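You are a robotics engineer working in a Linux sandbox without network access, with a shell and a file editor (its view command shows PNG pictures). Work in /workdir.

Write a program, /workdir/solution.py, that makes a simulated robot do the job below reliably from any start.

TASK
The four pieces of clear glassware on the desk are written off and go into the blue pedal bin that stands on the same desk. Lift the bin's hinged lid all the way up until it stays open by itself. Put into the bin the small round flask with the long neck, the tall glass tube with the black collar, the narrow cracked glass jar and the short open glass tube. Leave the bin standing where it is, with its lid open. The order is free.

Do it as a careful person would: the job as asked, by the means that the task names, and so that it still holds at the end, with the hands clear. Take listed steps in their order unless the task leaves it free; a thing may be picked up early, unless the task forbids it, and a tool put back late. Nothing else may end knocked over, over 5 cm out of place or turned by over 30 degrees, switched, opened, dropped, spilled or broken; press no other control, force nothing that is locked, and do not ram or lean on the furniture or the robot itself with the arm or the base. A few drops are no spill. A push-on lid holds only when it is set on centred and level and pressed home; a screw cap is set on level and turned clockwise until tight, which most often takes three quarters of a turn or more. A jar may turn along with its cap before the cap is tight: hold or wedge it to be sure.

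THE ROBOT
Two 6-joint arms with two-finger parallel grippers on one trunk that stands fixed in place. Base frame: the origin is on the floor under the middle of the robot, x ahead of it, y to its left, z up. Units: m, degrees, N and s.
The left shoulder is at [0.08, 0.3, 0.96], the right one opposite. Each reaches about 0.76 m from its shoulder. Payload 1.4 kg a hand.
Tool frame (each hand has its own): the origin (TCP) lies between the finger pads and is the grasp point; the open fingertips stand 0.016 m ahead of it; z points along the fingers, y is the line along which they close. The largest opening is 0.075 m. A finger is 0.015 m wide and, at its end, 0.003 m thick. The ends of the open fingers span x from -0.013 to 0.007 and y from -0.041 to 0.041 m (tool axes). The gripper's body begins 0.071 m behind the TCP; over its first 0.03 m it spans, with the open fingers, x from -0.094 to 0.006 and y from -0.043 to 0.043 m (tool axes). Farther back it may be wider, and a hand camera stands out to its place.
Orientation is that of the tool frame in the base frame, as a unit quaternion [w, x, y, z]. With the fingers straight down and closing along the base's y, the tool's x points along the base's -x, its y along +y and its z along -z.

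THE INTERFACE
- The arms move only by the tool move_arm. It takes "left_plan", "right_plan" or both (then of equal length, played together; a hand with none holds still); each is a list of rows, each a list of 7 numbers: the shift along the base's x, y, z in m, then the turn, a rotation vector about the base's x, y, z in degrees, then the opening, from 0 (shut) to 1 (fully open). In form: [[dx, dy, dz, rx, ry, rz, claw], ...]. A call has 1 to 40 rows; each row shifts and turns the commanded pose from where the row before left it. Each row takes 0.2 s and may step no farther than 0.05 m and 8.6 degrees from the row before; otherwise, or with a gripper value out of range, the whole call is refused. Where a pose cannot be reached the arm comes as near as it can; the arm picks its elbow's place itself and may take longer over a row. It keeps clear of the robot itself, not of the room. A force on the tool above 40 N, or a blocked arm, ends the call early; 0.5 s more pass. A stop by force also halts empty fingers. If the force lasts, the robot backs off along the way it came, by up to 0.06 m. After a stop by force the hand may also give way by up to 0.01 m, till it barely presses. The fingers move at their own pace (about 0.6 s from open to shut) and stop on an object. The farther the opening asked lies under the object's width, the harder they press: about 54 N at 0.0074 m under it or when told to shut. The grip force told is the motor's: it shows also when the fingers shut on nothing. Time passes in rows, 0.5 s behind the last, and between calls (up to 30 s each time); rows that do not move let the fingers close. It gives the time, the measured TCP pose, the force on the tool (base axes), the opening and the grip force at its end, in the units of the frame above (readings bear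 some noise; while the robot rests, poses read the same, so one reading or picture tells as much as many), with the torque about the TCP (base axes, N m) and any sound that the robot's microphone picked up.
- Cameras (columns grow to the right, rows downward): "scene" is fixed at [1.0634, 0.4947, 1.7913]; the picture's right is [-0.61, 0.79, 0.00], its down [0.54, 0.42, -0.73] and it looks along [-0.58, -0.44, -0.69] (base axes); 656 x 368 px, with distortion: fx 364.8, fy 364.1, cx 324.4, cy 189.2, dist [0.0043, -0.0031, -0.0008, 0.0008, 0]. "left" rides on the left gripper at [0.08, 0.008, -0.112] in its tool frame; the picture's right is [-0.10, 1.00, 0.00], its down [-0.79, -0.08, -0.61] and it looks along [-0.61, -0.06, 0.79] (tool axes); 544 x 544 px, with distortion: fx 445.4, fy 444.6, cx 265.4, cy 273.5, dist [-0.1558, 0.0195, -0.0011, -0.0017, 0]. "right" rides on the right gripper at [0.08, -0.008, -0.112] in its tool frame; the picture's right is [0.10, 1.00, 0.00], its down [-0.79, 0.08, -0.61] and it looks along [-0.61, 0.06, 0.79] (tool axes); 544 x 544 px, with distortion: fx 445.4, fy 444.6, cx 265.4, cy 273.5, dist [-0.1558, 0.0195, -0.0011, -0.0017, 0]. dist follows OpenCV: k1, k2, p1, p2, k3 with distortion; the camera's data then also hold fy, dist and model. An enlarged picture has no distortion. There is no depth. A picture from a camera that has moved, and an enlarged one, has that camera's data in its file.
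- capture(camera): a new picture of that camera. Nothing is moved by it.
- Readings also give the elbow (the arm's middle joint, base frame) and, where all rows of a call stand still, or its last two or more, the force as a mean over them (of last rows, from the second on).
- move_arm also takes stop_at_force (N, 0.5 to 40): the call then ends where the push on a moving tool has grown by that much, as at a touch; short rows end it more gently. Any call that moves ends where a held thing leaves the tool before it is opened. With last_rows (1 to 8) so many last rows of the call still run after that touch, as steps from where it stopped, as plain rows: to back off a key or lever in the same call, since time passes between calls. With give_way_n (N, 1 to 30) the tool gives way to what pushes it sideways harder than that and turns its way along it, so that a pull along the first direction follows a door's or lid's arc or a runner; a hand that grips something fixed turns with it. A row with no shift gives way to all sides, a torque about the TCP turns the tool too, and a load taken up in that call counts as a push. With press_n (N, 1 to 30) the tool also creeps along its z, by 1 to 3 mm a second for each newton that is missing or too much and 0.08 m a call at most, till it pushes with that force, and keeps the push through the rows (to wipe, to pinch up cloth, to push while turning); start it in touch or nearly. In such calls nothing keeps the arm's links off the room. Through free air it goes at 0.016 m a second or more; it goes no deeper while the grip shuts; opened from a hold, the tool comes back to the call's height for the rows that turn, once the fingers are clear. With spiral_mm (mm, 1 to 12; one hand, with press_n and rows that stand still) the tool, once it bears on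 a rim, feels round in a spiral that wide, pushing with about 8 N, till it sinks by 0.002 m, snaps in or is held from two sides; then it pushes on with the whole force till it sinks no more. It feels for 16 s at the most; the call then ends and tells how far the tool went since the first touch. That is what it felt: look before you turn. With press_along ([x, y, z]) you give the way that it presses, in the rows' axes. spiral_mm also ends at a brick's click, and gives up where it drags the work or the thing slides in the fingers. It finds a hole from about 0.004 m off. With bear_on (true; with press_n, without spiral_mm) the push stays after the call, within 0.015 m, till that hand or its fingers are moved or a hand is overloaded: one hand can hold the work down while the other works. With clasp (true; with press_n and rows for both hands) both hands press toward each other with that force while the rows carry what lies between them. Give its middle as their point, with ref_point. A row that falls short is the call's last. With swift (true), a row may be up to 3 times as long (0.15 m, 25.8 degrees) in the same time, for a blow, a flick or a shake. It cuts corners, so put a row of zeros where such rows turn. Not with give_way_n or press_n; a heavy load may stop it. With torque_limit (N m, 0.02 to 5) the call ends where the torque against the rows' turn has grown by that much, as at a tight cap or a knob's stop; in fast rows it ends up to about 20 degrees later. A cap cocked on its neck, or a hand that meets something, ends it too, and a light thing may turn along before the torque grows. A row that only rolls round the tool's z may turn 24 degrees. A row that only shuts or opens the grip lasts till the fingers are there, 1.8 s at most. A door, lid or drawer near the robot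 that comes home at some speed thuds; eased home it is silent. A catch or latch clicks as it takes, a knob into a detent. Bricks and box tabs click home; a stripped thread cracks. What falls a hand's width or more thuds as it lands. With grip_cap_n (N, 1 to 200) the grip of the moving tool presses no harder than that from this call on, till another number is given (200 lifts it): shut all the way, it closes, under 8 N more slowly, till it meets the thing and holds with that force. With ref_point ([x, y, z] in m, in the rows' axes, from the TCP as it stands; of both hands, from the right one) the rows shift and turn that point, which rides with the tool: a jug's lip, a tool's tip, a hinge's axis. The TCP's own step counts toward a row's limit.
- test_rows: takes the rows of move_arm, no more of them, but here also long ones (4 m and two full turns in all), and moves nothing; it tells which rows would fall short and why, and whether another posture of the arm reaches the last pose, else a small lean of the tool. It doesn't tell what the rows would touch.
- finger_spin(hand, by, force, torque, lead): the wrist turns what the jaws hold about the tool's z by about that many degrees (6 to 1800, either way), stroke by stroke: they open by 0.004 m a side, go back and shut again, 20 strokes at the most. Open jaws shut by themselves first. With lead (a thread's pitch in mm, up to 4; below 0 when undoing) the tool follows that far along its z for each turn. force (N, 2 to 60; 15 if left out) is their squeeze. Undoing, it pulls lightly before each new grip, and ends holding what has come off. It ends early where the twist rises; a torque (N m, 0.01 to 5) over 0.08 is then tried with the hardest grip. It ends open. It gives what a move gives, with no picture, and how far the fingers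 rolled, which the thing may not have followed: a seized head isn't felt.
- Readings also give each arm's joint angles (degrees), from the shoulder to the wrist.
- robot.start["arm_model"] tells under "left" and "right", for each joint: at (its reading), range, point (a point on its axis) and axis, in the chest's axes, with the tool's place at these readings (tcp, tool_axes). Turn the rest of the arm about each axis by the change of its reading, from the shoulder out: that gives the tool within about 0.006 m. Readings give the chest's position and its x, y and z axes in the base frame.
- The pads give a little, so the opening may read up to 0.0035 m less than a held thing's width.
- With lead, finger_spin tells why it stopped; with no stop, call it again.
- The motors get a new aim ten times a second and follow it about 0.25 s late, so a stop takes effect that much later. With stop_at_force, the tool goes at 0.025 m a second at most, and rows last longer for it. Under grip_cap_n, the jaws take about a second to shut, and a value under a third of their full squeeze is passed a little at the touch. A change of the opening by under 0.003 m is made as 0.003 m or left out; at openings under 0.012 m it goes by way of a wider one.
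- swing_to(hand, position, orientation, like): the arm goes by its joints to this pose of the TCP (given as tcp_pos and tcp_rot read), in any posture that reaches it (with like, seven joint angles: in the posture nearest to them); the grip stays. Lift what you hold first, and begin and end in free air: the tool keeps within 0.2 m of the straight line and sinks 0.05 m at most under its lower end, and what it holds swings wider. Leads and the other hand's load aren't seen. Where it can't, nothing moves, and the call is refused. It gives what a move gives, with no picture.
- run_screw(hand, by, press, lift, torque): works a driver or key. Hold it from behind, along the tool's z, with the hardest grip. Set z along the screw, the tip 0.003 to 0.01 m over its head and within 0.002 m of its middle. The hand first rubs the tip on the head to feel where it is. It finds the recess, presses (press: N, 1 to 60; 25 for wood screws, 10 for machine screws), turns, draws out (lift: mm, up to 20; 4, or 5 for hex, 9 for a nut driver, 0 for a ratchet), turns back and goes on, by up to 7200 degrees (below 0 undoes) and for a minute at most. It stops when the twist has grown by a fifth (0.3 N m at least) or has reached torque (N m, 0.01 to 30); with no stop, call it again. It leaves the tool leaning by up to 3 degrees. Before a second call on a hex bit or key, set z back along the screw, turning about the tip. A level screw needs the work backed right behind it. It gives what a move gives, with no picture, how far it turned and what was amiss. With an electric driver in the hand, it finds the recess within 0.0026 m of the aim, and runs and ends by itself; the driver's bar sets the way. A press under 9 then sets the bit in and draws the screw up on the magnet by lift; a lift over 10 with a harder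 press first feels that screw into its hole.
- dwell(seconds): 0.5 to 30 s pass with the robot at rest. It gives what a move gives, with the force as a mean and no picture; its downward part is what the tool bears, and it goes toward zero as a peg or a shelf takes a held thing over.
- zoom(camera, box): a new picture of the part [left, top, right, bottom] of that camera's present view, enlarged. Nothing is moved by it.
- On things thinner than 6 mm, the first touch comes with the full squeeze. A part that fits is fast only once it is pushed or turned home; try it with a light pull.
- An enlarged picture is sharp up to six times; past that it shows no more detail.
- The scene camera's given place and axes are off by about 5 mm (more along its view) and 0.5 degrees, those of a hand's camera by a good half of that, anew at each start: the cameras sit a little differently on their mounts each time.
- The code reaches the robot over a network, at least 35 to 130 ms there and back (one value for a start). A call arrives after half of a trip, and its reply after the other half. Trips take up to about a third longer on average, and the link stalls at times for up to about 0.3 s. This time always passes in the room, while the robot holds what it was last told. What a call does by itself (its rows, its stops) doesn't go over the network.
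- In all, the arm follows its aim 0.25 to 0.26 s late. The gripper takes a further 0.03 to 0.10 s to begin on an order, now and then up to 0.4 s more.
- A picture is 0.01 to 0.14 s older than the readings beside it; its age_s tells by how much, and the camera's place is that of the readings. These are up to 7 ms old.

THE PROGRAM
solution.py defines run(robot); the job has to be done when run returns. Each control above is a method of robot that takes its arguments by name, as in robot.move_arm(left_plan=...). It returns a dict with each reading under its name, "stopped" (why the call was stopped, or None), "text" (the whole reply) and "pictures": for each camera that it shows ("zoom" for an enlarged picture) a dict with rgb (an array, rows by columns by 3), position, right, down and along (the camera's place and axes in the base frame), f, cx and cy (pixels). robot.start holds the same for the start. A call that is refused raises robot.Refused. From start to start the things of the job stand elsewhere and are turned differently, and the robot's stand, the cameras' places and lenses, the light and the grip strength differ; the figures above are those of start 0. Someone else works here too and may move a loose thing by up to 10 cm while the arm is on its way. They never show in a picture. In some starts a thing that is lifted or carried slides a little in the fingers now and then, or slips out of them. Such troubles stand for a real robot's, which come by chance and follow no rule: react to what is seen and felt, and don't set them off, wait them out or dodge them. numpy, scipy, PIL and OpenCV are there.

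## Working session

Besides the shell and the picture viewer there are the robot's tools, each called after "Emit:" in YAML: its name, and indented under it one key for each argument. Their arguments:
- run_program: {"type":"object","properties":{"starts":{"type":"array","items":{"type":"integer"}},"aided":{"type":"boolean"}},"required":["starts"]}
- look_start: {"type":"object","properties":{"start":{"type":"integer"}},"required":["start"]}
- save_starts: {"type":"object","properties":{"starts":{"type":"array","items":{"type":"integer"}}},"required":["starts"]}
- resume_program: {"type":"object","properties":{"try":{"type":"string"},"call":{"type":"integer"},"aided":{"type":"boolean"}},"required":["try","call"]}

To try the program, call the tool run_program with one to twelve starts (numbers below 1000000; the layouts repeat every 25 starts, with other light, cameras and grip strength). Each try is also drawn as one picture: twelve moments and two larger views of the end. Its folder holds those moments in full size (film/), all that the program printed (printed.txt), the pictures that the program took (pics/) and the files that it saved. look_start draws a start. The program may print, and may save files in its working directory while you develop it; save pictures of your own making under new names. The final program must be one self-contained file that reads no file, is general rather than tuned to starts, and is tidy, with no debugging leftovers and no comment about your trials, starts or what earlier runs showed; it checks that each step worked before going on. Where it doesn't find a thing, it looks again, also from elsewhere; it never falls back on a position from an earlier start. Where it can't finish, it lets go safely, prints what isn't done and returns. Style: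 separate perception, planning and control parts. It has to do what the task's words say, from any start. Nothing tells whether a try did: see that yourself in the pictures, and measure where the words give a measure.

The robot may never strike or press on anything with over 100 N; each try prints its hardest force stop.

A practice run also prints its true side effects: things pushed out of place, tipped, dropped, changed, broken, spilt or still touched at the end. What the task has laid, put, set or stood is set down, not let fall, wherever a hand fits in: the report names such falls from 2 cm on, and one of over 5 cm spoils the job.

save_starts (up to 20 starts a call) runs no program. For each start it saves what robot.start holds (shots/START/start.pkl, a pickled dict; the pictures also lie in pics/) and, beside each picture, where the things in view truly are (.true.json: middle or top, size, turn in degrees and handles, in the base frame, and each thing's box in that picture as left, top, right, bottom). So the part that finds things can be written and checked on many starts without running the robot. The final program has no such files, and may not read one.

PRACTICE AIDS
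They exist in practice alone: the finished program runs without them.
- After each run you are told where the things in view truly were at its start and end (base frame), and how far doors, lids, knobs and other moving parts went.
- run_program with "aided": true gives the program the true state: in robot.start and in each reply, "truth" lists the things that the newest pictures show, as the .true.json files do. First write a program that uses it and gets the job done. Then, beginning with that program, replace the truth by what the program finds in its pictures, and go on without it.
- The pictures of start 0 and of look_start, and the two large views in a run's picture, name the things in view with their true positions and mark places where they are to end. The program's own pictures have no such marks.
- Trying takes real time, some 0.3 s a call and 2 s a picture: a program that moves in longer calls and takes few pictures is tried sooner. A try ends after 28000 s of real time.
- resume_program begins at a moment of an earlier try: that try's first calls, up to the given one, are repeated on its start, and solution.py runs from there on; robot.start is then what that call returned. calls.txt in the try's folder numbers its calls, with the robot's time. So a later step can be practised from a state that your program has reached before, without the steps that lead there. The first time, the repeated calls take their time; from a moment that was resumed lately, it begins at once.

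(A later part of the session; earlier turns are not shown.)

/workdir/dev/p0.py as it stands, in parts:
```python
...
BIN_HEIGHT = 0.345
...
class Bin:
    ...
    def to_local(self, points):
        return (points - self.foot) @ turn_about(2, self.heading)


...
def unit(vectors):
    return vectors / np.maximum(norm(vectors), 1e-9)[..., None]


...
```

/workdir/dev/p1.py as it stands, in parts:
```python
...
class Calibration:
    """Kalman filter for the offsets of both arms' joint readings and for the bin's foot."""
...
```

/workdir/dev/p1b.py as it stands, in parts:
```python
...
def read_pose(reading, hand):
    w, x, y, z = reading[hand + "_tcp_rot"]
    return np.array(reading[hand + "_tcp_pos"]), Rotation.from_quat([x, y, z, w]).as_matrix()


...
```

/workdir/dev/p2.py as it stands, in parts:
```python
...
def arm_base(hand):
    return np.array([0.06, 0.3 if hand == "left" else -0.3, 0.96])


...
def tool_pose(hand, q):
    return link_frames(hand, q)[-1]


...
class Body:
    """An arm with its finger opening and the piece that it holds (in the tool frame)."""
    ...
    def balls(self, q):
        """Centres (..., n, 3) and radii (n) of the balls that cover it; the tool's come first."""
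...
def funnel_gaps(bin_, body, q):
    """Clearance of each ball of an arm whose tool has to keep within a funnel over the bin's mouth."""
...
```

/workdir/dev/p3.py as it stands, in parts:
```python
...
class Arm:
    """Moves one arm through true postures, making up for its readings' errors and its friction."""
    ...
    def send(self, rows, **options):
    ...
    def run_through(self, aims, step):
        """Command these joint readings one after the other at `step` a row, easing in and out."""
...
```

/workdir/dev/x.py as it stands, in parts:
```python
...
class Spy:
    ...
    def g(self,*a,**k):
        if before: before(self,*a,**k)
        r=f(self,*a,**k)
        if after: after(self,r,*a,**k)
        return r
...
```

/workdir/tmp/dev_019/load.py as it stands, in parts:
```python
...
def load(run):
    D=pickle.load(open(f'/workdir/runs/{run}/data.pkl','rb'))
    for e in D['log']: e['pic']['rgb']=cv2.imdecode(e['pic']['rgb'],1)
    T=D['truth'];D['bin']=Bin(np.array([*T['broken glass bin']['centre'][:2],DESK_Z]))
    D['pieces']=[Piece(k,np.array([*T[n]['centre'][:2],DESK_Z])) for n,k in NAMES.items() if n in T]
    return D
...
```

```bash
cd /workdir && for s in 60 53 54; do echo "== $s"; grep -v "fit#\|slide err" runs/020_start$s/printed.txt | cut -c1-210 | uniq | head -$([ $s = 54 ] && echo 62 || echo 52) | tail -n +8; done
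```

```text
== 60
   bin r blue True [-0.2  0.2  0.3  0.1 -1.3  0.9] [640, 54, 730]
   watch moved 0 lid 3 head 8
LID right call 22 T 43
   shut 0.0 31.5
   watch moved 1 lid 28 head -1
   watch moved 1 lid 94 head 0
ROUTE tall tube with the collar right 60.0 0.032 [ 0.585 -0.196  0.73 ] call 37 T 85
   shut 0.0 26.3
Trouble: the fingers missed the tall tube with the collar
   watch moved 1 lid 94 head 0
ROUTE tall tube with the collar right 45.0 0.032 [ 0.585 -0.196  0.73 ] call 58 T 121
   found [] missing ['ta']
   found [('ta', 0.43), ('ta', 0.3), ('ta', 0.24), ('ta', 0.2)] missing []
Trouble: the tall tube with the collar is not where it was
   watch moved 1 lid 94 head -0
ROUTE cracked jar left 45.0 0.007 None call 63 T 131
   bin l shade True [ 0.9  0.4 -0.2  0.7  1.8  6.5] [640, 54, 730]
   bin l shade True [ 0.8  0.5 -0.1  0.8  1.8  6.5] [640, 54, 730]
   peek#11 75 0
   shut 0.0342 30.2
   load open 34.2 over 5 slant 45
   load open 32.7 over 5 slant 45
   LOW crack h 51 plan 50 miss [0, 0, 11] gap [55 43 54] [2, 2, 5] site [64, 16] glass 91 bed 1000 q [-22.  67.  24.  43. -24. -39.] F [7.1, -3.4, 0.9] err  tilt 14
   bin l shade True [ 0.8  0.5 -0.2  0.7  1.8  6.5] [640, 54, 730]
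   peek#22 198 28
   watch moved 2 lid 94 head 1
ROUTE short tube left 45.0 0.007 None call 100 T 213
   shut 0.0345 30.4
   load open 34.5 over 7 slant 46
   load open 33.0 over 7 slant 46
   LOW short h 125 plan 68 miss [10, -1, 28] gap [44 45 46] [1, 4, 7] site [96, 11] glass 1 bed 13 q [-23.  69.  13.  42. -26. -36.] F [-1.0, 0.1, 3.5] err  tilt 20
   load open 33.0 over 8 slant 46
   LOW short h 131 plan 68 miss [4, -1, 14] gap [44 45 46] [6, 9, 11] site [90, 17] glass 1 bed 6 q [-23.  66.  18.  41. -28. -35.] F [-0.5, 0.6, 1.9] err  tilt 19
   load open 32.7 over 2 slant 52
   LOW short h 128 plan 63 miss [6, -1, 13] gap [44 45 46] [9, 11, 13] site [88, 7] glass 0 bed 9 q [-23.  65.  20.  37. -26. -32.] F [2.7, -1.8, 1.8] err  tilt 16
   load open 32.7 over -0 slant 53
   LOW short h 126 plan 61 miss [4, -1, 14] gap [44 45 46] [14, 15, 17] site [81, 19] glass 1 bed 2 q [-24.  66.  19.  39. -29. -31.] F [3.1, -0.8, 2.0] err  tilt 14
   load open 32.7 over -1 slant 55
   LOW short h -3 plan 3 miss [2, 0, 8] F [1.9, 0.1, 2.6] err  tilt 2
Trouble: the short tube does not go down into the bin
   watch moved 5 lid 94 head 1
ROUTE short tube left 45.0 0.007 None call 158 T 350
   shut 0.033 30.5
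   load open 33.0 over 5 slant 46
   load open 32.7 over 4 slant 53
== 53
   bin r blue True [ 0.7 -0.   0.2 -1.6 -2.  -0. ] [590, 14, 730]
   watch moved 0 lid 1 head 0
LID right call 22 T 42
   shut 0.0 18.9
   watch moved 0 lid 28 head -1
   watch moved 0 lid 94 head 1
   watch moved 1 lid 94 head 1
ROUTE tall tube with the collar right 75.0 0.007 None call 37 T 84
   bin r shade True [ 0.6  0.1  0.3 -1.9 -1.9  0. ] [589, 13, 730]
   bin r shade False [ 0.6  0.1  0.3 -1.9 -1.9  0. ] [589, 13, 730]
   peek#1 65 0
   shut 0.0312 30.0
   load open 31.2 over 5 slant 77
   load open 31.2 over 5 slant 72
   STOP stopped in row 3 (right hand): the arm was blocked; the commanded pose is now the measured call 70
   LOW tall  h 12 plan 14 miss [0, 0, 0] gap [63 43 64] [6, 7, 8] site [-2, 14] glass 34 bed 1000 q [32. 68. 22. 51. 35. 50.] F [-1.5, -1.2, -0.1] err  tilt 25
Trouble: the right arm did not arrive
   watch moved 1 lid 93 head 0
ROUTE cracked jar left 45.0 0.007 None call 76 T 167
   bin l shade True [ 0.9  0.4  0.2  2.6 -1.5  0.1] [589, 14, 730]
   shut 0.0347 28.9
   load open 34.7 over 7 slant 46
   LOW crack h 270 plan 28 miss [-35, -15, 95] gap [31 22 29] [16, 16, 28] site [53, -30] glass 53 bed 1000 q [-30.  45.  26.  50. -22. -44.] F [-7.5, 3.9, -5.8] err  tilt 29
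   load open 34.7 over 7 slant 46
Trouble: the left arm did not arrive
Trouble: the right arm did not arrive
Trouble: the left arm did not arrive
Trouble: the right arm did not arrive
Trouble: the left arm did not arrive
Trouble: the right arm did not arrive
Trouble: the left arm did not arrive
Trouble: the right arm did not arrive
Trouble: the left arm did not arrive
Trouble: the right arm did not arrive
Trouble: the left arm did not arrive
Trouble: the right arm did not arrive
Trouble: the left arm did not arrive
Trouble: the right arm did not arrive
Trouble: the left arm did not arrive
Trouble: the right arm did not arrive
Trouble: the left arm did not arrive
Trouble: the right arm did not arrive
Trouble: the left arm did not arrive
Trouble: the right arm did not arrive
Trouble: the left arm did not arrive
== 54
   bin r blue True [ 0.4  0.1  0.   0.3  1.1 -4.4] [589, 48, 730]
   watch moved 0 lid 1 head 1
LID right call 22 T 43
   shut 0.0 33.5
   watch moved 2 lid 28 head -0
   watch moved 2 lid 94 head -0
   watch moved 2 lid 94 head 1
ROUTE short tube left 30.0 0.007 None call 37 T 87
   bin l shade True [-0.3  0.2  0.   0.5 -0.6 -1.2] [588, 49, 730]
   bin l shade True [-0.5  0.2  0.1  0.6 -0.6 -1.2] [589, 49, 729]
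   peek#1 66 0
   shut 0.0333 28.3
   load open 33.3 over 4 slant 31
   LOW short h 29 plan 27 miss [2, -1, 11] gap [43 23 63] [3, 3, 5] site [39, -40] glass 40 bed 1000 q [-26.  62.  34.  58.  22.  80.] F [-0.6, 0.2, 1.7] err  tilt 22
   STOP stopped in row 6 (left hand): the force on the tool passed its limit at 101 N (the reading call 70
Trouble: the left arm stopped: stopped in row 6 (left hand): the force on the tool passed its limit at 101 N (the readings are from after the stop); the commanded pose is now the measured one
   watch moved 25 lid 94 head -3
ROUTE cracked jar left 10.0 0.007 None call 75 T 190
   bin l shade True [-0.4  0.2  0.   0.5 -0.7 -1.1] [561, 52, 729]
   bin l shade True [-0.5  0.2  0.1  0.5 -0.6 -1.1] [561, 52, 729]
   peek#13 249 64
   shut 0.0336 28.5
   load open 33.6 over 11 slant 10
   load open 33.6 over 10 slant 10
   LOW crack h 2 plan 6 miss [3, -1, 10] gap [62 61 63] [4, 6, 7] site [60, 12] glass 37 bed 48 q [ -25.   60.   40.   66.  -15. -114.] F [-3.4, 1.6, 1.7] err  tilt 18
   bin l shade True [-0.6  0.3  0.1  0.4 -0.6 -1.1] [561, 52, 729]
   peek#24 582 179
   watch moved 1 lid 94 head -3
ROUTE flask left 60.0 0.018 None call 115 T 282
   shut 0.0147 26.9
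   load open 14.7 over 31 slant 62
   LOW flask h 8 plan 10 miss [4, -3, 13] gap [62 63 23] [4, 6, 8] site [-41, -39] glass 32 bed 56 q [-26.  58.  43.  55.  40.  50.] F [12.9, -3.4, 4.0] err  tilt 17
   bin l shade True [-0.5  0.2  0.   0.4 -0.7 -1.1] [561, 52, 729]
   peek#33 846 319
   watch moved 1 lid 94 head -3
ROUTE tall tube with the collar right 30.0 0.007 None call 153 T 359
   bin r shade True [ 0.2  0.3  0.1  0.1  1.3 -4.3] [561, 51, 729]
   bin r shade True [-0.2  0.6  0.3  0.4  1.4 -4.1] [560, 51, 729]
   peek#35 846 353
   shut 0.0301 27.1
   load open 30.1 over -26 slant 30
   load open 30.1 over -8 slant 31
   LOW tall  h -5 plan -1 miss [-3, 0, -4] F [0.1, 0.0, 1.7] err  tilt 1
Trouble: the tall tube with the collar has slid to the fingers' ends
   watch moved 1 lid 94 head -3
ROUTE tall tube with the collar right 30.0 0.007 None call 178 T 411
   shut 0.0297 27.8
   load open 29.7 over -3 slant 31
   load open 29.7 over 4 slant 31
   LOW tall  h -4 plan -1 miss [-2, -2, -2] F [4.5, 0.6, 1.1] err  tilt 1
Trouble: the tall tube with the collar has slid to the fingers' ends
   watch moved 1 lid 94 head -3
ROUTE tall tube with the collar right 10.0 0.018 None call 198 T 442
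   shut 0.0294 28.3
   load open 29.4 over 17 slant 11
```

```bash
cd /workdir; cat > dev/mv.py <<'E'
exec(open('/workdir/dev/load.py').read())
M=pickle.load(open(f'/workdir/runs/{sys.argv[1]}/moves.pkl','rb'));a,b=map(int,sys.argv[2:4])
np.set_printoptions(precision=1)
for m in M:
    if a<=m['call']<=b:
        miss=(tool_pose(m['hand'],m['joints'])[0]-tool_pose(m['hand'],m['goal'])[0])*1e3
        print(m['call'],m['hand'][0],'L' if m['load'] else ' ','%.3f'%m['step'],'q',m['joints'].round(),'lag',m['aims'][-1]-m['read'],'miss',miss.round(),'F',np.array(m['force']).round())
E
python3 dev/mv.py 020_start53 36 100
```

```text
37 r   0.044 q [  0. -28. 118.  55.   1.   0.] lag [-0.5  0.   0.5  0.4 -0.3 -0.5] miss [ 0. -1.  2.] F [ 1.  2. -0.]
38 r   0.044 q [ 22.  36.  27.  73. -11.  74.] lag [ 0.5  0.4  0.2 -0.2  0.2  0.5] miss [-2. -1.  0.] F [-3. -2. -2.]
40 r   0.044 q [  43.   45.   25.   79.   17. -112.] lag [ 0.2  1.3 -2.8  1.7  0.3 -0.6] miss [-1.  2. -5.] F [0. 1. 0.]
43 r   0.044 q [ -6.   2. 121.  18.   0.  -0.] lag [-0.2 -0.5  0.5 -0.8 -0.2  0.5] miss [-1. -2.  1.] F [3. 1. 1.]
45 r   0.044 q [ -4.  16. 144. -56.   1.   0.] lag [ 0.1  0.6  0.1 -0.7  0.2  0.4] miss [ 1. -2.  1.] F [-1.  0.  3.]
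47 r   0.018 q [ -5.  23. 135. -52.   1.  -1.] lag [-0.3  0.9 -0.3 -0.1 -0.4 -0.6] miss [-1.  0. -0.] F [-6.  2.  2.]
49 r   0.009 q [ -4.  28. 128. -51.   2.  -1.] lag [ 0.1  0.6 -0.4 -0.1  0.3  0.4] miss [-2.  2. -4.] F [-3. -1.  2.]
51 r   0.009 q [ -4.  27. 127. -49.   2.   0.] lag [-0.  -0.8 -0.2  0.1  0.1  0.1] miss [-0.  1. -2.] F [-0. -0. -3.]
54 r L 0.018 q [ -4.  22. 126. -41.   2.   0.] lag [ 0.1 -1.  -0.9 -0.   0.1  0. ] miss [-4. -0. -8.] F [ 0.  0. -4.]
56 r L 0.034 q [27. 33. 26. 54. 18. 50.] lag [ 0.3  3.1 -6.1  2.6 -0.1  1. ] miss [ 0. -1. -6.] F [-5. -3. -6.]
58 r L 0.034 q [27. 33. 26. 56. 18. 51.] lag [ 0.4  2.4 -6.1  2.5  0.6  0.9] miss [  3.   1. -14.] F [-3. -2. -5.]
59 r L 0.018 q [28. 53. 22. 47. 24. 46.] lag [ 0.2  0.7 -2.1  0.1  0.5  0. ] miss [  1.   2. -11.] F [5. 2. 1.]
60 r L 0.009 q [28. 56. 20. 48. 25. 44.] lag [ 0.2 -0.   0.3 -0.8  0.2 -0.1] miss [-1.  0. -8.] F [-6. -4. -2.]
61 r L 0.009 q [28. 58. 23. 47. 25. 42.] lag [ 0.3  0.1 -2.3  0.4  0.3 -0. ] miss [ -1.  -1. -24.] F [ 3.  2. -0.]
62 r L 0.009 q [29. 60. 20. 49. 26. 40.] lag [ 0.4  0.   0.3 -0.8  0.4  0.1] miss [-1. -1. -5.] F [-3. -2. -0.]
63 r L 0.009 q [30. 61. 21. 47. 27. 39.] lag [ 0.3  0.1 -0.6 -0.6  0.5 -0.3] miss [-1.  0. -9.] F [1. 0. 1.]
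64 r L 0.009 q [31. 63. 19. 47. 29. 38.] lag [ 0.3 -0.3  1.1 -1.2  0.6  0.2] miss [1. 1. 1.] F [-2. -1. -0.]
65 r L 0.009 q [31. 66. 19. 48. 31. 40.] lag [ 0.3 -1.2  1.3 -1.4  0.7  0.6] miss [ -1.   0. -11.] F [-0.  0. -1.]
66 r L 0.009 q [32. 67. 22. 47. 33. 42.] lag [ 0.2 -0.2 -0.8 -0.4  0.4  0.5] miss [ -3.  -0. -11.] F [-4. -3. -0.]
67 r L 0.009 q [31. 71. 18. 53. 34. 48.] lag [-0.1 -3.   3.9 -2.9  0.5  0.8] miss [ -3.  -3. -17.] F [ 5.  3. -1.]
68 r L 0.009 q [32. 69. 19. 53. 35. 50.] lag [-0.  -1.6  3.1 -2.2  0.3  0.5] miss [1. 2. 7.] F [-4. -3. -1.]
69 r L 0.009 q [31. 69. 20. 52. 35. 50.] lag [-0.2 -3.3  6.4 -4.3 -0.1  0.4] miss [2. 0. 6.] F [-1.  0. -0.]
73 r   0.018 q [27. 34. 24. 55. 18. 51.] lag [ 0.  -1.8  2.7 -0.5  0.1 -0.6] miss [ 3.  1. 11.] F [2. 2. 2.]
74 r   0.044 q [ 35.  40.  18.  61.  11. -31.] lag [  7.2   5.7   4.7  15.7   4.3 -81.3] miss [ 14. -38.  76.] F [-0. -2. -0.]
75 r   0.044 q [33. 39. 17. 59. 17.  3.] lag [-33.6 -68.2 101.9  -4.9 -17.3  -2.3] miss [242. 263. 185.] F [-3. -1. -1.]
77 l   0.044 q [-44.   0.  84.  42. -25.  65.] lag [ 0.   0.1 -0.2 -0.9 -0.3  0.7] miss [ 0.  2. -4.] F [-3.  4. -6.]
80 l   0.044 q [-11. -10. 138.  13.   1.   0.] lag [ 0.  -0.4  0.8 -0.3 -0.1 -0.5] miss [ 2. -1. -1.] F [-0. -1.  2.]
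82 l   0.044 q [-10.   3. 132.   0.   1.   1.] lag [-0.1 -0.1  0.1 -0.6 -0.7  0.1] miss [ 1. -0.  0.] F [-6.  1. -0.]
84 l   0.018 q [-10.  11. 130.  -6.   1.   1.] lag [-0.5  0.2 -0.5 -0.4 -0.9  0.3] miss [-2. -0. -1.] F [-3.  1. -0.]
86 l   0.009 q [-10.  17. 127.  -9.   0.   1.] lag [-0.4 -0.3  0.2 -0.7 -0.9 -0.1] miss [ 1. -1. -0.] F [-7.  1.  1.]
89 l L 0.018 q [-10.  13. 123.  -1.   0.   1.] lag [-0.4 -1.1 -0.3 -0.5 -0.7 -0.1] miss [-5.  2. -7.] F [-1. -0. -4.]
91 l L 0.034 q [-32.  32.  28.  58. -13. -56.] lag [-1.1  3.1 -5.2  1.3 -1.1 -0.7] miss [-3.  8.  2.] F [-6.  5. -6.]
93 l L 0.034 q [-32.  33.  29.  58. -13. -55.] lag [-1.3  2.6 -5.9  1.9  0.4 -0.2] miss [ 1.  8. -8.] F [ 8. -1.  8.]
94 l L 0.018 q [-30.  44.  26.  50. -22. -45.] lag [  0.1  11.9  -5.6  -0.1 -10.9   2.2] miss [-39. -21.  82.] F [-3.  1. -0.]
95 l L 0.009 q [-30.  45.  26.  50. -22. -44.] lag [ -0.3  13.2  -5.8   0.5 -11.5   1.2] miss [-35. -15.  95.] F [-8.  4. -6.]
96 l L 0.018 q [-30.  45.  19.  54. -18. -45.] lag [ -1.6 -12.9  11.1   3.7   4.8 -10.3] miss [ 60.   4. -35.] F [ 3. -2. -1.]
98 l L 0.034 q [-30.  49.  15.  52. -19. -41.] lag [ -3.  -15.8  11.8   7.2   8.3 -12.6] miss [ 83.  13. -51.] F [ 2. -0.  0.]
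99 l L 0.034 q [-29.  51.  15.  46. -22. -36.] lag [ 28.8 -79.3 104.1   9.4  22.   36.1] miss [ 331. -273.  127.] F [-2. -0.  1.]
100 r   0.044 q [33. 38. 19. 58. 18.  3.] lag [-33.2 -67.4  99.9  -4.1 -18.3  -2.8] miss [244. 257. 183.] F [ 0. -1. -2.]
```

```bash
cd /workdir && cp solution.py tmp/sol_020.py && cat dev/p0.py dev/p1.py dev/p1b.py dev/p2.py dev/p3.py > solution.py && cat >> solution.py <<'E'

np.set_printoptions(precision=1,suppress=True,linewidth=170)
def run(robot):
    a=Arm(robot,'left',Calibration())
    def go(q0,q1,step,tag):
        t=a.reading['time_s']
        try:a.run_through(np.linspace(q0,q1,30)[1:],step)
        except Failed as e: print(e)
        txt=[l for l in a.reading['text'].split('\n') if not l.startswith(('left_','right_','chest','time_s'))]
        print(tag,np.array(q1,float),'lag',np.array(q1)-a.read_joints,((read_pose(a.reading,'left')[0]-a.command[0])*1e3).round(),'dt %.1f'%(a.reading['time_s']-t),' '.join(txt)[:260])
        return np.array(q1,float)
    Q=lambda e,r=50,s=10:np.array([15,35+(30-e)/2,e,50+(30-e)/2,s,r],float)
    q=go(a.read_joints,[15,0,80,50,10,50],.04,'up')
    q=go(q,Q(34),.04,'out')
    for e in (30,27,24,22,20,18): q=go(q,Q(e),.018,'e')
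    for e in (22,26,34): q=go(q,Q(e),.018,'back')
    for e in (30,26,23,20):
        q=go(q,Q(e),.018,'e');q=go(q,Q(e,-100,-20),.044,'roll');q=go(q,Q(e),.044,'roll')
    q=go(q,Q(40),.02,'back')
    q=go(q,Q(24),.02,'e')
    out=unit(tool_pose('left',q)[0]-arm_base('left'))
    for d in (.01,.01,-.01,-.01,-.02):
        a.command=(a.command[0]+d*out,a.command[1]);a.send(np.array([[*(d*out/2),0,0,0]]*2))
        print('far',d,a.read_joints,((read_pose(a.reading,'left')[0]-a.command[0])*1e3).round(),[l for l in a.reading['text'].split('\n') if not l.startswith(('left_','right_','chest','time_s'))])
    print(a.reading.keys())
E
```

```text
(no output)
```

Emit:
run_program:
  starts: [3]
  aided: true

```text
start 3: the program ran to its end; ended at 67 s after 30 calls; force stops 0; side effects: glass bin lid was not taken as far as it goes; picture: runs/021_start3/film.png
truly, at the start (base frame, m): broken glass bin lid middle [0.59, -0.001, 1.093], turned to -0.0 degrees (shut 0.0, open 94.0); cracked jar middle [0.5, 0.214, 0.792], turned -137.0 degrees; broken glass bin middle [0.59, 0.0, 0.902], turned 0.0 degrees; volumetric flask middle [0.503, -0.203, 0.81], turned 109.0 degrees; corrosion tube middle [0.74, 0.316, 0.785], turned 114.0 degrees; viscometer tube middle [0.571, -0.352, 0.815], turned -51.0 degrees; broken glass bin pedal middle [0.59, -0.15, 0.769], turned to -0.0 degrees (shut 0.0, open 6.0)
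truly, at the end (base frame, m): broken glass bin lid middle [0.59, -0.001, 1.093], turned to -0.0 degrees (shut 0.0, open 94.0); cracked jar middle [0.5, 0.214, 0.792], turned -137.0 degrees; broken glass bin middle [0.59, 0.0, 0.902], turned 0.0 degrees; volumetric flask middle [0.503, -0.203, 0.81], turned 109.0 degrees; corrosion tube middle [0.74, 0.316, 0.785], turned 114.0 degrees; viscometer tube middle [0.571, -0.352, 0.815], turned -51.0 degrees; broken glass bin pedal middle [0.59, -0.15, 0.769], turned to -0.0 degrees (shut 0.0, open 6.0)
truly, parts that move: broken glass bin lid turns from 0 (shut) to 94 (open) degrees: -0 at the start, -0 to -0 on the way, -0 at the end; broken glass bin pedal turns from 0 (shut) to 6 (open) degrees: -0 at the start, -0 to -0 on the way, -0 at the end
 23.  53.5 10.  50. ] lag [0.1 0.2 0.3 0.  0.5 0.3] [-1.  0.  4.] dt 1.1 left joints allow a turn about the tool's z of: [60.0, 0.0]
roll [  15.    38.5   23.    53.5  -20.  -100. ] lag [ 0.2 -0.2 -0.2  0.  -0.1 -0.3] [ 2. -2. -4.] dt 4.9 left joints allow a turn about the tool's z of: [0.0, -10.0]
roll [15.  38.5 23.  53.5 10.  50. ] lag [ 0.1  0.3 -1.6  0.5  0.4  0.4] [ 1.  0. -6.] dt 4.8 left joints allow a turn about the tool's z of: [60.0, 0.0]
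e [15. 40. 20. 55. 10. 50.] lag [ 0.   1.8 -2.8  1.7  0.3  0.4] [-2.  0.  4.] dt 1.3 left joints allow a turn about the tool's z of: [60.0, 0.0]
roll [  15.   40.   20.   55.  -20. -100.] lag [ 0.  -1.4  2.9 -1.7 -0.4 -0.3] [ 0. -1. -1.] dt 4.9 left joints allow a turn about the tool's z of: [0.0, -10.0]
roll [15. 40. 20. 55. 10. 50.] lag [ 0.   0.1 -2.   0.7  0.3  0.2] [  2.   2. -10.] dt 5.0 left joints allow a turn about the tool's z of: [60.0, 0.0]
back [15. 30. 40. 45. 10. 50.] lag [ 0.  -0.5  0.9 -0.4  0.3  0.2] [ 1.  1. -0.] dt 1.2 left joints allow a turn about the tool's z of: [60.0, -30.0]
e [15. 38. 24. 53. 10. 50.] lag [ 0.   1.5 -3.1  1.8  0.3  0.2] [-1.  0. -1.] dt 1.2 left joints allow a turn about the tool's z of: [60.0, 0.0]
far 0.01 [15.  41.3 18.1 55.4  9.7 49.8] [-5. -1. -4.] ['left hand out of reach, approached as far as the arm can: row 2 (row 2: the arm is stretched; short by 0.005 m and 0.0 degrees)', "left joints allow a turn about the tool's z of: [0.0, 0.0]"]
far 0.01 [14.9 42.  16.  56.5  9.7 49.8] [-15.  -4.  -6.] ['left hand out of reach, approached as far as the arm can: row 1 (row 1: the arm is stretched; short by 0.005 m and 0.0 degrees)', "left joints allow a turn about the tool's z of: [0.0, 0.0]"]
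far -0.01 [15.  33.4 34.8 48.3  9.7 49.8] [-12.  -3. -19.] ["left joints allow a turn about the tool's z of: [60.0, -20.0]"]
far -0.01 [15.  28.3 44.  43.6  9.7 49.8] [-12.  -2. -15.] ["left joints allow a turn about the tool's z of: [60.0, -170.0]"]
far -0.02 [15.  21.3 56.3 38.2  9.7 49.8] [-12.  -3. -14.] ["left joints allow a turn about the tool's z of: [60.0, -170.0]"]
dict_keys(['stopped', 'text', 'time_s', 'left_tcp_pos', 'left_tcp_rot', 'left_force', 'left_torque', 'left_opening', 'left_grasp_force', 'left_joint angles', 'left_elbow', 'right_tcp_pos', 'right_tcp_rot', 'right_force', 'right_torque', 'right_opening', 'right_grasp_force', 'right_joint angles', 'right_elbow', "left joints allow a turn about the tool's z of", 'chest position', 'chest axes', 'truth', 'pictures'])
```

```bash
cd /workdir && cut -c1-330 runs/021_start3/printed.txt | head -24; python3 dev/mv.py 020_start54 52 72; sed -n 72,77p runs/020_start53/calls.txt
```

```text
up [15.  0. 80. 50. 10. 50.] lag [ 0.4 -0.3 -1.2 -0.3  0.6  0.2] [ -1.  -1. -11.] dt 2.8 left joints allow a turn about the tool's z of: [60.0, -170.0]
out [15. 33. 34. 48. 10. 50.] lag [ 0.1  0.5 -0.3  0.5  0.1  0.1] [-1. -1.  4.] dt 2.0 left joints allow a turn about the tool's z of: [60.0, -10.0]
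e [15. 35. 30. 50. 10. 50.] lag [ 0.1  1.5 -2.1  1.6  0.1  0.1] [-1. -2.  5.] dt 1.3 left joints allow a turn about the tool's z of: [60.0, -10.0]
e [15.  36.5 27.  51.5 10.  50. ] lag [ 0.1  1.6 -2.4  1.9  0.1  0.1] [-1. -1.  5.] dt 1.2 left joints allow a turn about the tool's z of: [60.0, 0.0]
e [15. 38. 24. 53. 10. 50.] lag [ 0.2  1.9 -3.2  2.3  0.1  0.1] [-1. -2.  5.] dt 1.2 left joints allow a turn about the tool's z of: [60.0, 0.0]
e [15. 39. 22. 54. 10. 50.] lag [ 0.1  2.2 -3.4  2.3  0.1  0.1] [-1. -1.  6.] dt 1.4 left joints allow a turn about the tool's z of: [60.0, 0.0]
e [15. 40. 20. 55. 10. 50.] lag [ 0.1  1.4 -2.7  1.7  0.1  0.1] [ 0. -1.  1.] dt 1.3 left joints allow a turn about the tool's z of: [60.0, 0.0]
e [15. 41. 18. 56. 10. 50.] lag [ 0.1  2.5 -5.   2.8  0.1  0.1] [-0. -1.  1.] dt 1.2 left joints allow a turn about the tool's z of: [60.0, 0.0]
back [15. 39. 22. 54. 10. 50.] lag [ 0.1  0.4 -2.   1.   0.1  0.1] [ 2. -0. -7.] dt 1.3 left joints allow a turn about the tool's z of: [60.0, 0.0]
back [15. 37. 26. 52. 10. 50.] lag [ 0.1 -0.5 -0.4  0.   0.1  0.1] [ 3. -0. -9.] dt 1.2 left joints allow a turn about the tool's z of: [60.0, 0.0]
back [15. 33. 34. 48. 10. 50.] lag [ 0.1 -0.9  1.  -0.9  0.1  0.1] [ 2. -1. -5.] dt 1.2 left joints allow a turn about the tool's z of: [60.0, -10.0]
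e [15. 35. 30. 50. 10. 50.] lag [ 0.1  0.9 -0.8  0.6  0.1  0.1] [-2. -2.  4.] dt 1.2 left joints allow a turn about the tool's z of: [60.0, -10.0]
roll [  15.   35.   30.   50.  -20. -100.] lag [ 0.1 -0.3  0.5 -0.4 -0.2 -0.4] [ 1. -1. -1.] dt 4.9 left joints allow a turn about the tool's z of: [0.0, -10.0]
roll [15. 35. 30. 50. 10. 50.] lag [ 0.   0.   0.1 -0.2  0.   0.3] [-0. -0. -1.] dt 4.8 left joints allow a turn about the tool's z of: [60.0, -10.0]
e [15. 37. 26. 52. 10. 50.] lag [ 0.1  1.1 -0.9  0.8  0.1  0.3] [-2. -2.  8.] dt 1.2 left joints allow a turn about the tool's z of: [60.0, 0.0]
roll [  15.   37.   26.   52.  -20. -100.] lag [ 0.1  0.2 -0.8  0.2 -0.5 -0.5] [ 1. -2. -4.] dt 4.8 left joints allow a turn about the tool's z of: [0.0, -10.0]
roll [15. 37. 26. 52. 10. 50.] lag [ 0.1 -0.5  2.  -0.8  0.5  0.3] [-1.  0.  6.] dt 4.9 left joints allow a turn about the tool's z of: [60.0, 0.0]
e [15.  38.5 23.  53.5 10.  50. ] lag [0.1 0.2 0.3 0.  0.5 0.3] [-1.  0.  4.] dt 1.1 left joints allow a turn about the tool's z of: [60.0, 0.0]
roll [  15.    38.5   23.    53.5  -20.  -100. ] lag [ 0.2 -0.2 -0.2  0.  -0.1 -0.3] [ 2. -2. -4.] dt 4.9 left joints allow a turn about the tool's z of: [0.0, -10.0]
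roll [15.  38.5 23.  53.5 10.  50. ] lag [ 0.1  0.3 -1.6  0.5  0.4  0.4] [ 1.  0. -6.] dt 4.8 left joints allow a turn about the tool's z of: [60.0, 0.0]
e [15. 40. 20. 55. 10. 50.] lag [ 0.   1.8 -2.8  1.7  0.3  0.4] [-2.  0.  4.] dt 1.3 left joints allow a turn about the tool's z of: [60.0, 0.0]
roll [  15.   40.   20.   55.  -20. -100.] lag [ 0.  -1.4  2.9 -1.7 -0.4 -0.3] [ 0. -1. -1.] dt 4.9 left joints allow a turn about the tool's z of: [0.0, -10.0]
roll [15. 40. 20. 55. 10. 50.] lag [ 0.   0.1 -2.   0.7  0.3  0.2] [  2.   2. -10.] dt 5.0 left joints allow a turn about the tool's z of: [60.0, 0.0]
back [15. 30. 40. 45. 10. 50.] lag [ 0.  -0.5  0.9 -0.4  0.3  0.2] [ 1.  1. -0.] dt 1.2 left joints allow a turn about the tool's z of: [60.0, -30.0]
52 l L 0.018 q [-2. 53. 57. 40.  2.  3.] lag [-0.2 -1.1 -1.1  0.5  0.1 -0.4] miss [ -5.  -1. -12.] F [ 0.  1. -2.]
54 l L 0.034 q [ -27.   34.   32.   69.   -9. -111.] lag [ 0.2  0.6 -1.4  0.1  0.2 -0.4] miss [ -1.  -0. -12.] F [-8.  4. -8.]
56 l L 0.034 q [-32.  36.  23.  80.   7. 113.] lag [ 0.3  0.5 -2.1  0.5  0.2  0.7] miss [-2.  1. -8.] F [ 3. -2.  3.]
57 l L 0.018 q [-29.  53.  21.  64.  20.  67.] lag [ 0.2  0.3 -0.7 -0.4  0.3 -0.3] miss [ 1.  0. -6.] F [ 2. -2.  1.]
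58 l L 0.009 q [-28.  55.  23.  61.  21.  61.] lag [ 0.1  1.  -2.6  0.6  0.1 -0.4] miss [ 1.  1. -6.] F [ 2. -2.  0.]
59 l L 0.009 q [-27.  57.  23.  59.  22.  55.] lag [ 0.   0.9 -3.   1.   0.1 -0.1] miss [  1.   1. -10.] F [-1. -0. -1.]
60 l L 0.009 q [-27.  60.  19.  59.  24.  50.] lag [ 0.2 -0.2  1.1 -1.1  0.2 -0.5] miss [ 1. -0. -1.] F [-4.  1.  0.]
61 l L 0.009 q [-26.  60.  24.  56.  24.  51.] lag [ 0.3  1.6 -3.6  1.4  0.2  0.4] miss [-1. -0. -8.] F [-10.   5.  -3.]
62 l L 0.009 q [-26.  65.  20.  59.  24.  56.] lag [ 0.1 -0.8  1.6 -1.5  0.2  0.4] miss [-4. -0. -9.] F [-6.  3. -1.]
63 l L 0.009 q [-26.  65.  24.  60.  24.  66.] lag [-0.1 -0.3  0.3 -0.7 -0.1  0.4] miss [-4.  1. -9.] F [-5.  3. -1.]
64 l L 0.009 q [-26.  65.  29.  63.  22.  79.] lag [-0.3 -0.2  0.5 -0.4 -0.4  0.7] miss [-1.  1.  1.] F [12. -5.  2.]
65 l L 0.009 q [-26.  64.  31.  61.  22.  80.] lag [-0.3 -0.   1.1 -0.8 -0.2  0.3] miss [ 2. -0.  6.] F [12. -5.  4.]
66 l L 0.009 q [-26.  62.  34.  58.  22.  80.] lag [-0.3  1.1  0.1 -0.1  0.2 -0.1] miss [ 2. -1. 11.] F [-1.  0.  2.]
67 l L 0.009 q [-26.  63.  33.  60.  22.  80.] lag [-0.3 -0.1  1.5 -1.2  0.  -0.1] miss [-1. -0. -0.] F [ 5. -2.  2.]
72 152.8 s move_arm
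73 160.2 s move_arm
74 164.4 s move_arm
75 167.0 s move_arm
76 167.0 s capture
77 171.7 s move_arm
```

```bash
cd /workdir && ls runs/016_start3/pics/*.png runs/018_start3/pics/*.png runs/018_start2/pics/*.png| sed 's/runs.//;s/_start.*pics.//' | tr '\n' ' '; ls runs/020_start54/film; cat > dev/t.py <<'E'
exec(open('/workdir/dev/load.py').read())
M=pickle.load(open('/workdir/runs/020_start54/moves.pkl','rb'));b=Bin(np.array([.589,.049,.729]),0,94.)
for m in M:
    if 56<=m['call']<=71:
      for o in (.034,.058):
        body=Body('left',o);g=funnel_gaps(b,body,m['joints']);k=np.argsort(g)[:4];c=b.to_local(body.balls(m['joints'])[0][43])
        print(m['call'] if o<.04 else '  ',k,(g[k]*1e3).round(),'cam z',round((c[2]-BIN_HEIGHT)*1e3),(c[:2]*1e3).round(),end=' ' if o<.04 else '\n')
E
python3 dev/t.py
```

```text
016043_scene.png 016044_scene.png 016049_left.png 016052_left.png 016055_left.png 016058_left.png 016061_left.png 016065_left.png 016066_scene.png 016068_scene.png 016070_scene.png 016072_scene.png 016074_scene.png 016076_scene.png 016078_scene.png 016080_scene.png 016082_scene.png 016084_scene.png 016086_scene.png 016088_scene.png 016090_scene.png 016093_scene.png 016095_scene.png 016097_scene.png 016099_scene.png 016101_scene.png 016103_scene.png 016105_scene.png 016107_scene.png 016109_scene.png 016110_left.png 016113_scene.png 016115_left.png 016116_scene.png 016118_scene.png 016120_scene.png 016122_scene.png 016124_scene.png 016126_scene.png 016128_scene.png 016130_scene.png 016132_scene.png 016134_scene.png 016136_scene.png 016138_scene.png 016140_scene.png 016142_scene.png 016144_scene.png 016146_scene.png 016148_scene.png 016150_scene.png 016152_scene.png 016154_scene.png 016156_scene.png 016158_scene.png 016160_scene.png 016161_left.png 016163_scene.png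 016165_left.png 016166_scene.png 016168_scene.png 016170_scene.png 016172_scene.png 016174_scene.png 016176_scene.png 016178_scene.png 016180_scene.png 016181_left.png 016183_scene.png 016185_left.png 016186_scene.png 016188_scene.png 016190_scene.png 016192_scene.png 016194_scene.png 016196_scene.png 016198_scene.png 016200_scene.png 016202_scene.png 016204_scene.png 016206_scene.png 016208_scene.png 016210_scene.png 016212_scene.png 016214_scene.png 016216_scene.png 016218_scene.png 016220_scene.png 016222_scene.png 016224_scene.png 016226_scene.png 016228_scene.png 018000_left.png 018000_right.png 018000_scene.png 018000_left.png 018000_right.png 018000_scene.png 00_0s.png
01_29s.png
02_67s.png
03_82s.png
04_107s.png
05_147s.png
06_190s.png
07_244s.png
08_297s.png
09_359s.png
10_443s.png
11_517s.png
56 [43 42 41 40] [21. 41. 51. 62.] cam z 206 [-62.  88.]    [43 42 41 23] [21. 41. 51. 52.] cam z 206 [-62.  88.]
57 [15 43 11 19] [14. 14. 19. 19.] cam z 12 [-29.  80.]    [15 19 21 23] [ 6.  9. 10. 12.] cam z 12 [-29.  80.]
58 [15 43 21 23] [10. 11. 13. 20.] cam z -10 [-29.  82.]    [15 21 23 43] [ 0.  5. 10. 11.] cam z -10 [-29.  82.]
59 [43 23 21 15] [10. 13. 13. 15.] cam z -35 [-29.  82.]    [23 21 15 43] [ 3.  4.  7. 10.] cam z -35 [-29.  82.]
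60 [43 23 21 15] [ 9. 14. 20. 21.] cam z -46 [-31.  82.]    [23 43 21 15] [ 8.  9. 10. 13.] cam z -46 [-31.  82.]
61 [23 43 30 52] [ 7.  8. 15. 20.] cam z -73 [-25.  85.]    [23 43 30 21] [-1.  8. 15. 17.] cam z -73 [-25.  85.]
62 [23 43 30 52] [ 7.  9. 14. 22.] cam z -93 [-14.  87.]    [23 43 30 21] [-1.  9. 14. 19.] cam z -93 [-14.  87.]
63 [23 43 30 53] [ 6.  7. 12. 18.] cam z -111 [-1. 90.]    [23 43 30 53] [-1.  7. 12. 18.] cam z -111 [-1. 90.]
64 [23 43 30 54] [1. 2. 5. 7.] cam z -118 [ 9. 94.]    [23 43 30 54] [-6.  2.  5.  7.] cam z -118 [ 9. 94.]
65 [23 43 54 30] [2. 3. 6. 6.] cam z -118 [12. 93.]    [23 43 54 30] [-4.  3.  6.  6.] cam z -118 [12. 93.]
66 [23 43 30 54] [2. 3. 6. 6.] cam z -119 [11. 93.]    [23 43 30 54] [-5.  3.  6.  6.] cam z -119 [11. 93.]
67 [23 43 30 54] [2. 4. 5. 6.] cam z -120 [11. 93.]    [23 43 30 54] [-5.  4.  5.  6.] cam z -120 [11. 93.]
```

```bash
cd /workdir && ls && wc -l dev/p*.py dev/x.py && cat mk && ls runs | tail -12
```

```text
dev
m.png
mk
mont.py
pics
runs
shots
show.sh
solution.py
start0
tmp
   187 dev/p0.py
   446 dev/p1.py
   118 dev/p1b.py
   722 dev/p2.py
   483 dev/p2_old.py
   159 dev/p3.py
   210 dev/p3_old.py
   318 dev/p4.py
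    64 dev/x.py
  2707 total
#!/bin/bash
cd /workdir; cat dev/p0.py dev/p1.py dev/p1b.py dev/p2.py dev/p3.py dev/p4.py > solution.py; [ "$1" = x ] && cat dev/x.py >> solution.py; python3 -c "import ast;ast.parse(open('solution.py').read())"; wc -l solution.py
015_start6
016_start3
017_start0
018_start2
018_start3
019_start0
019_start10
020_start53
020_start54
020_start60
020_start61
021_start3
```

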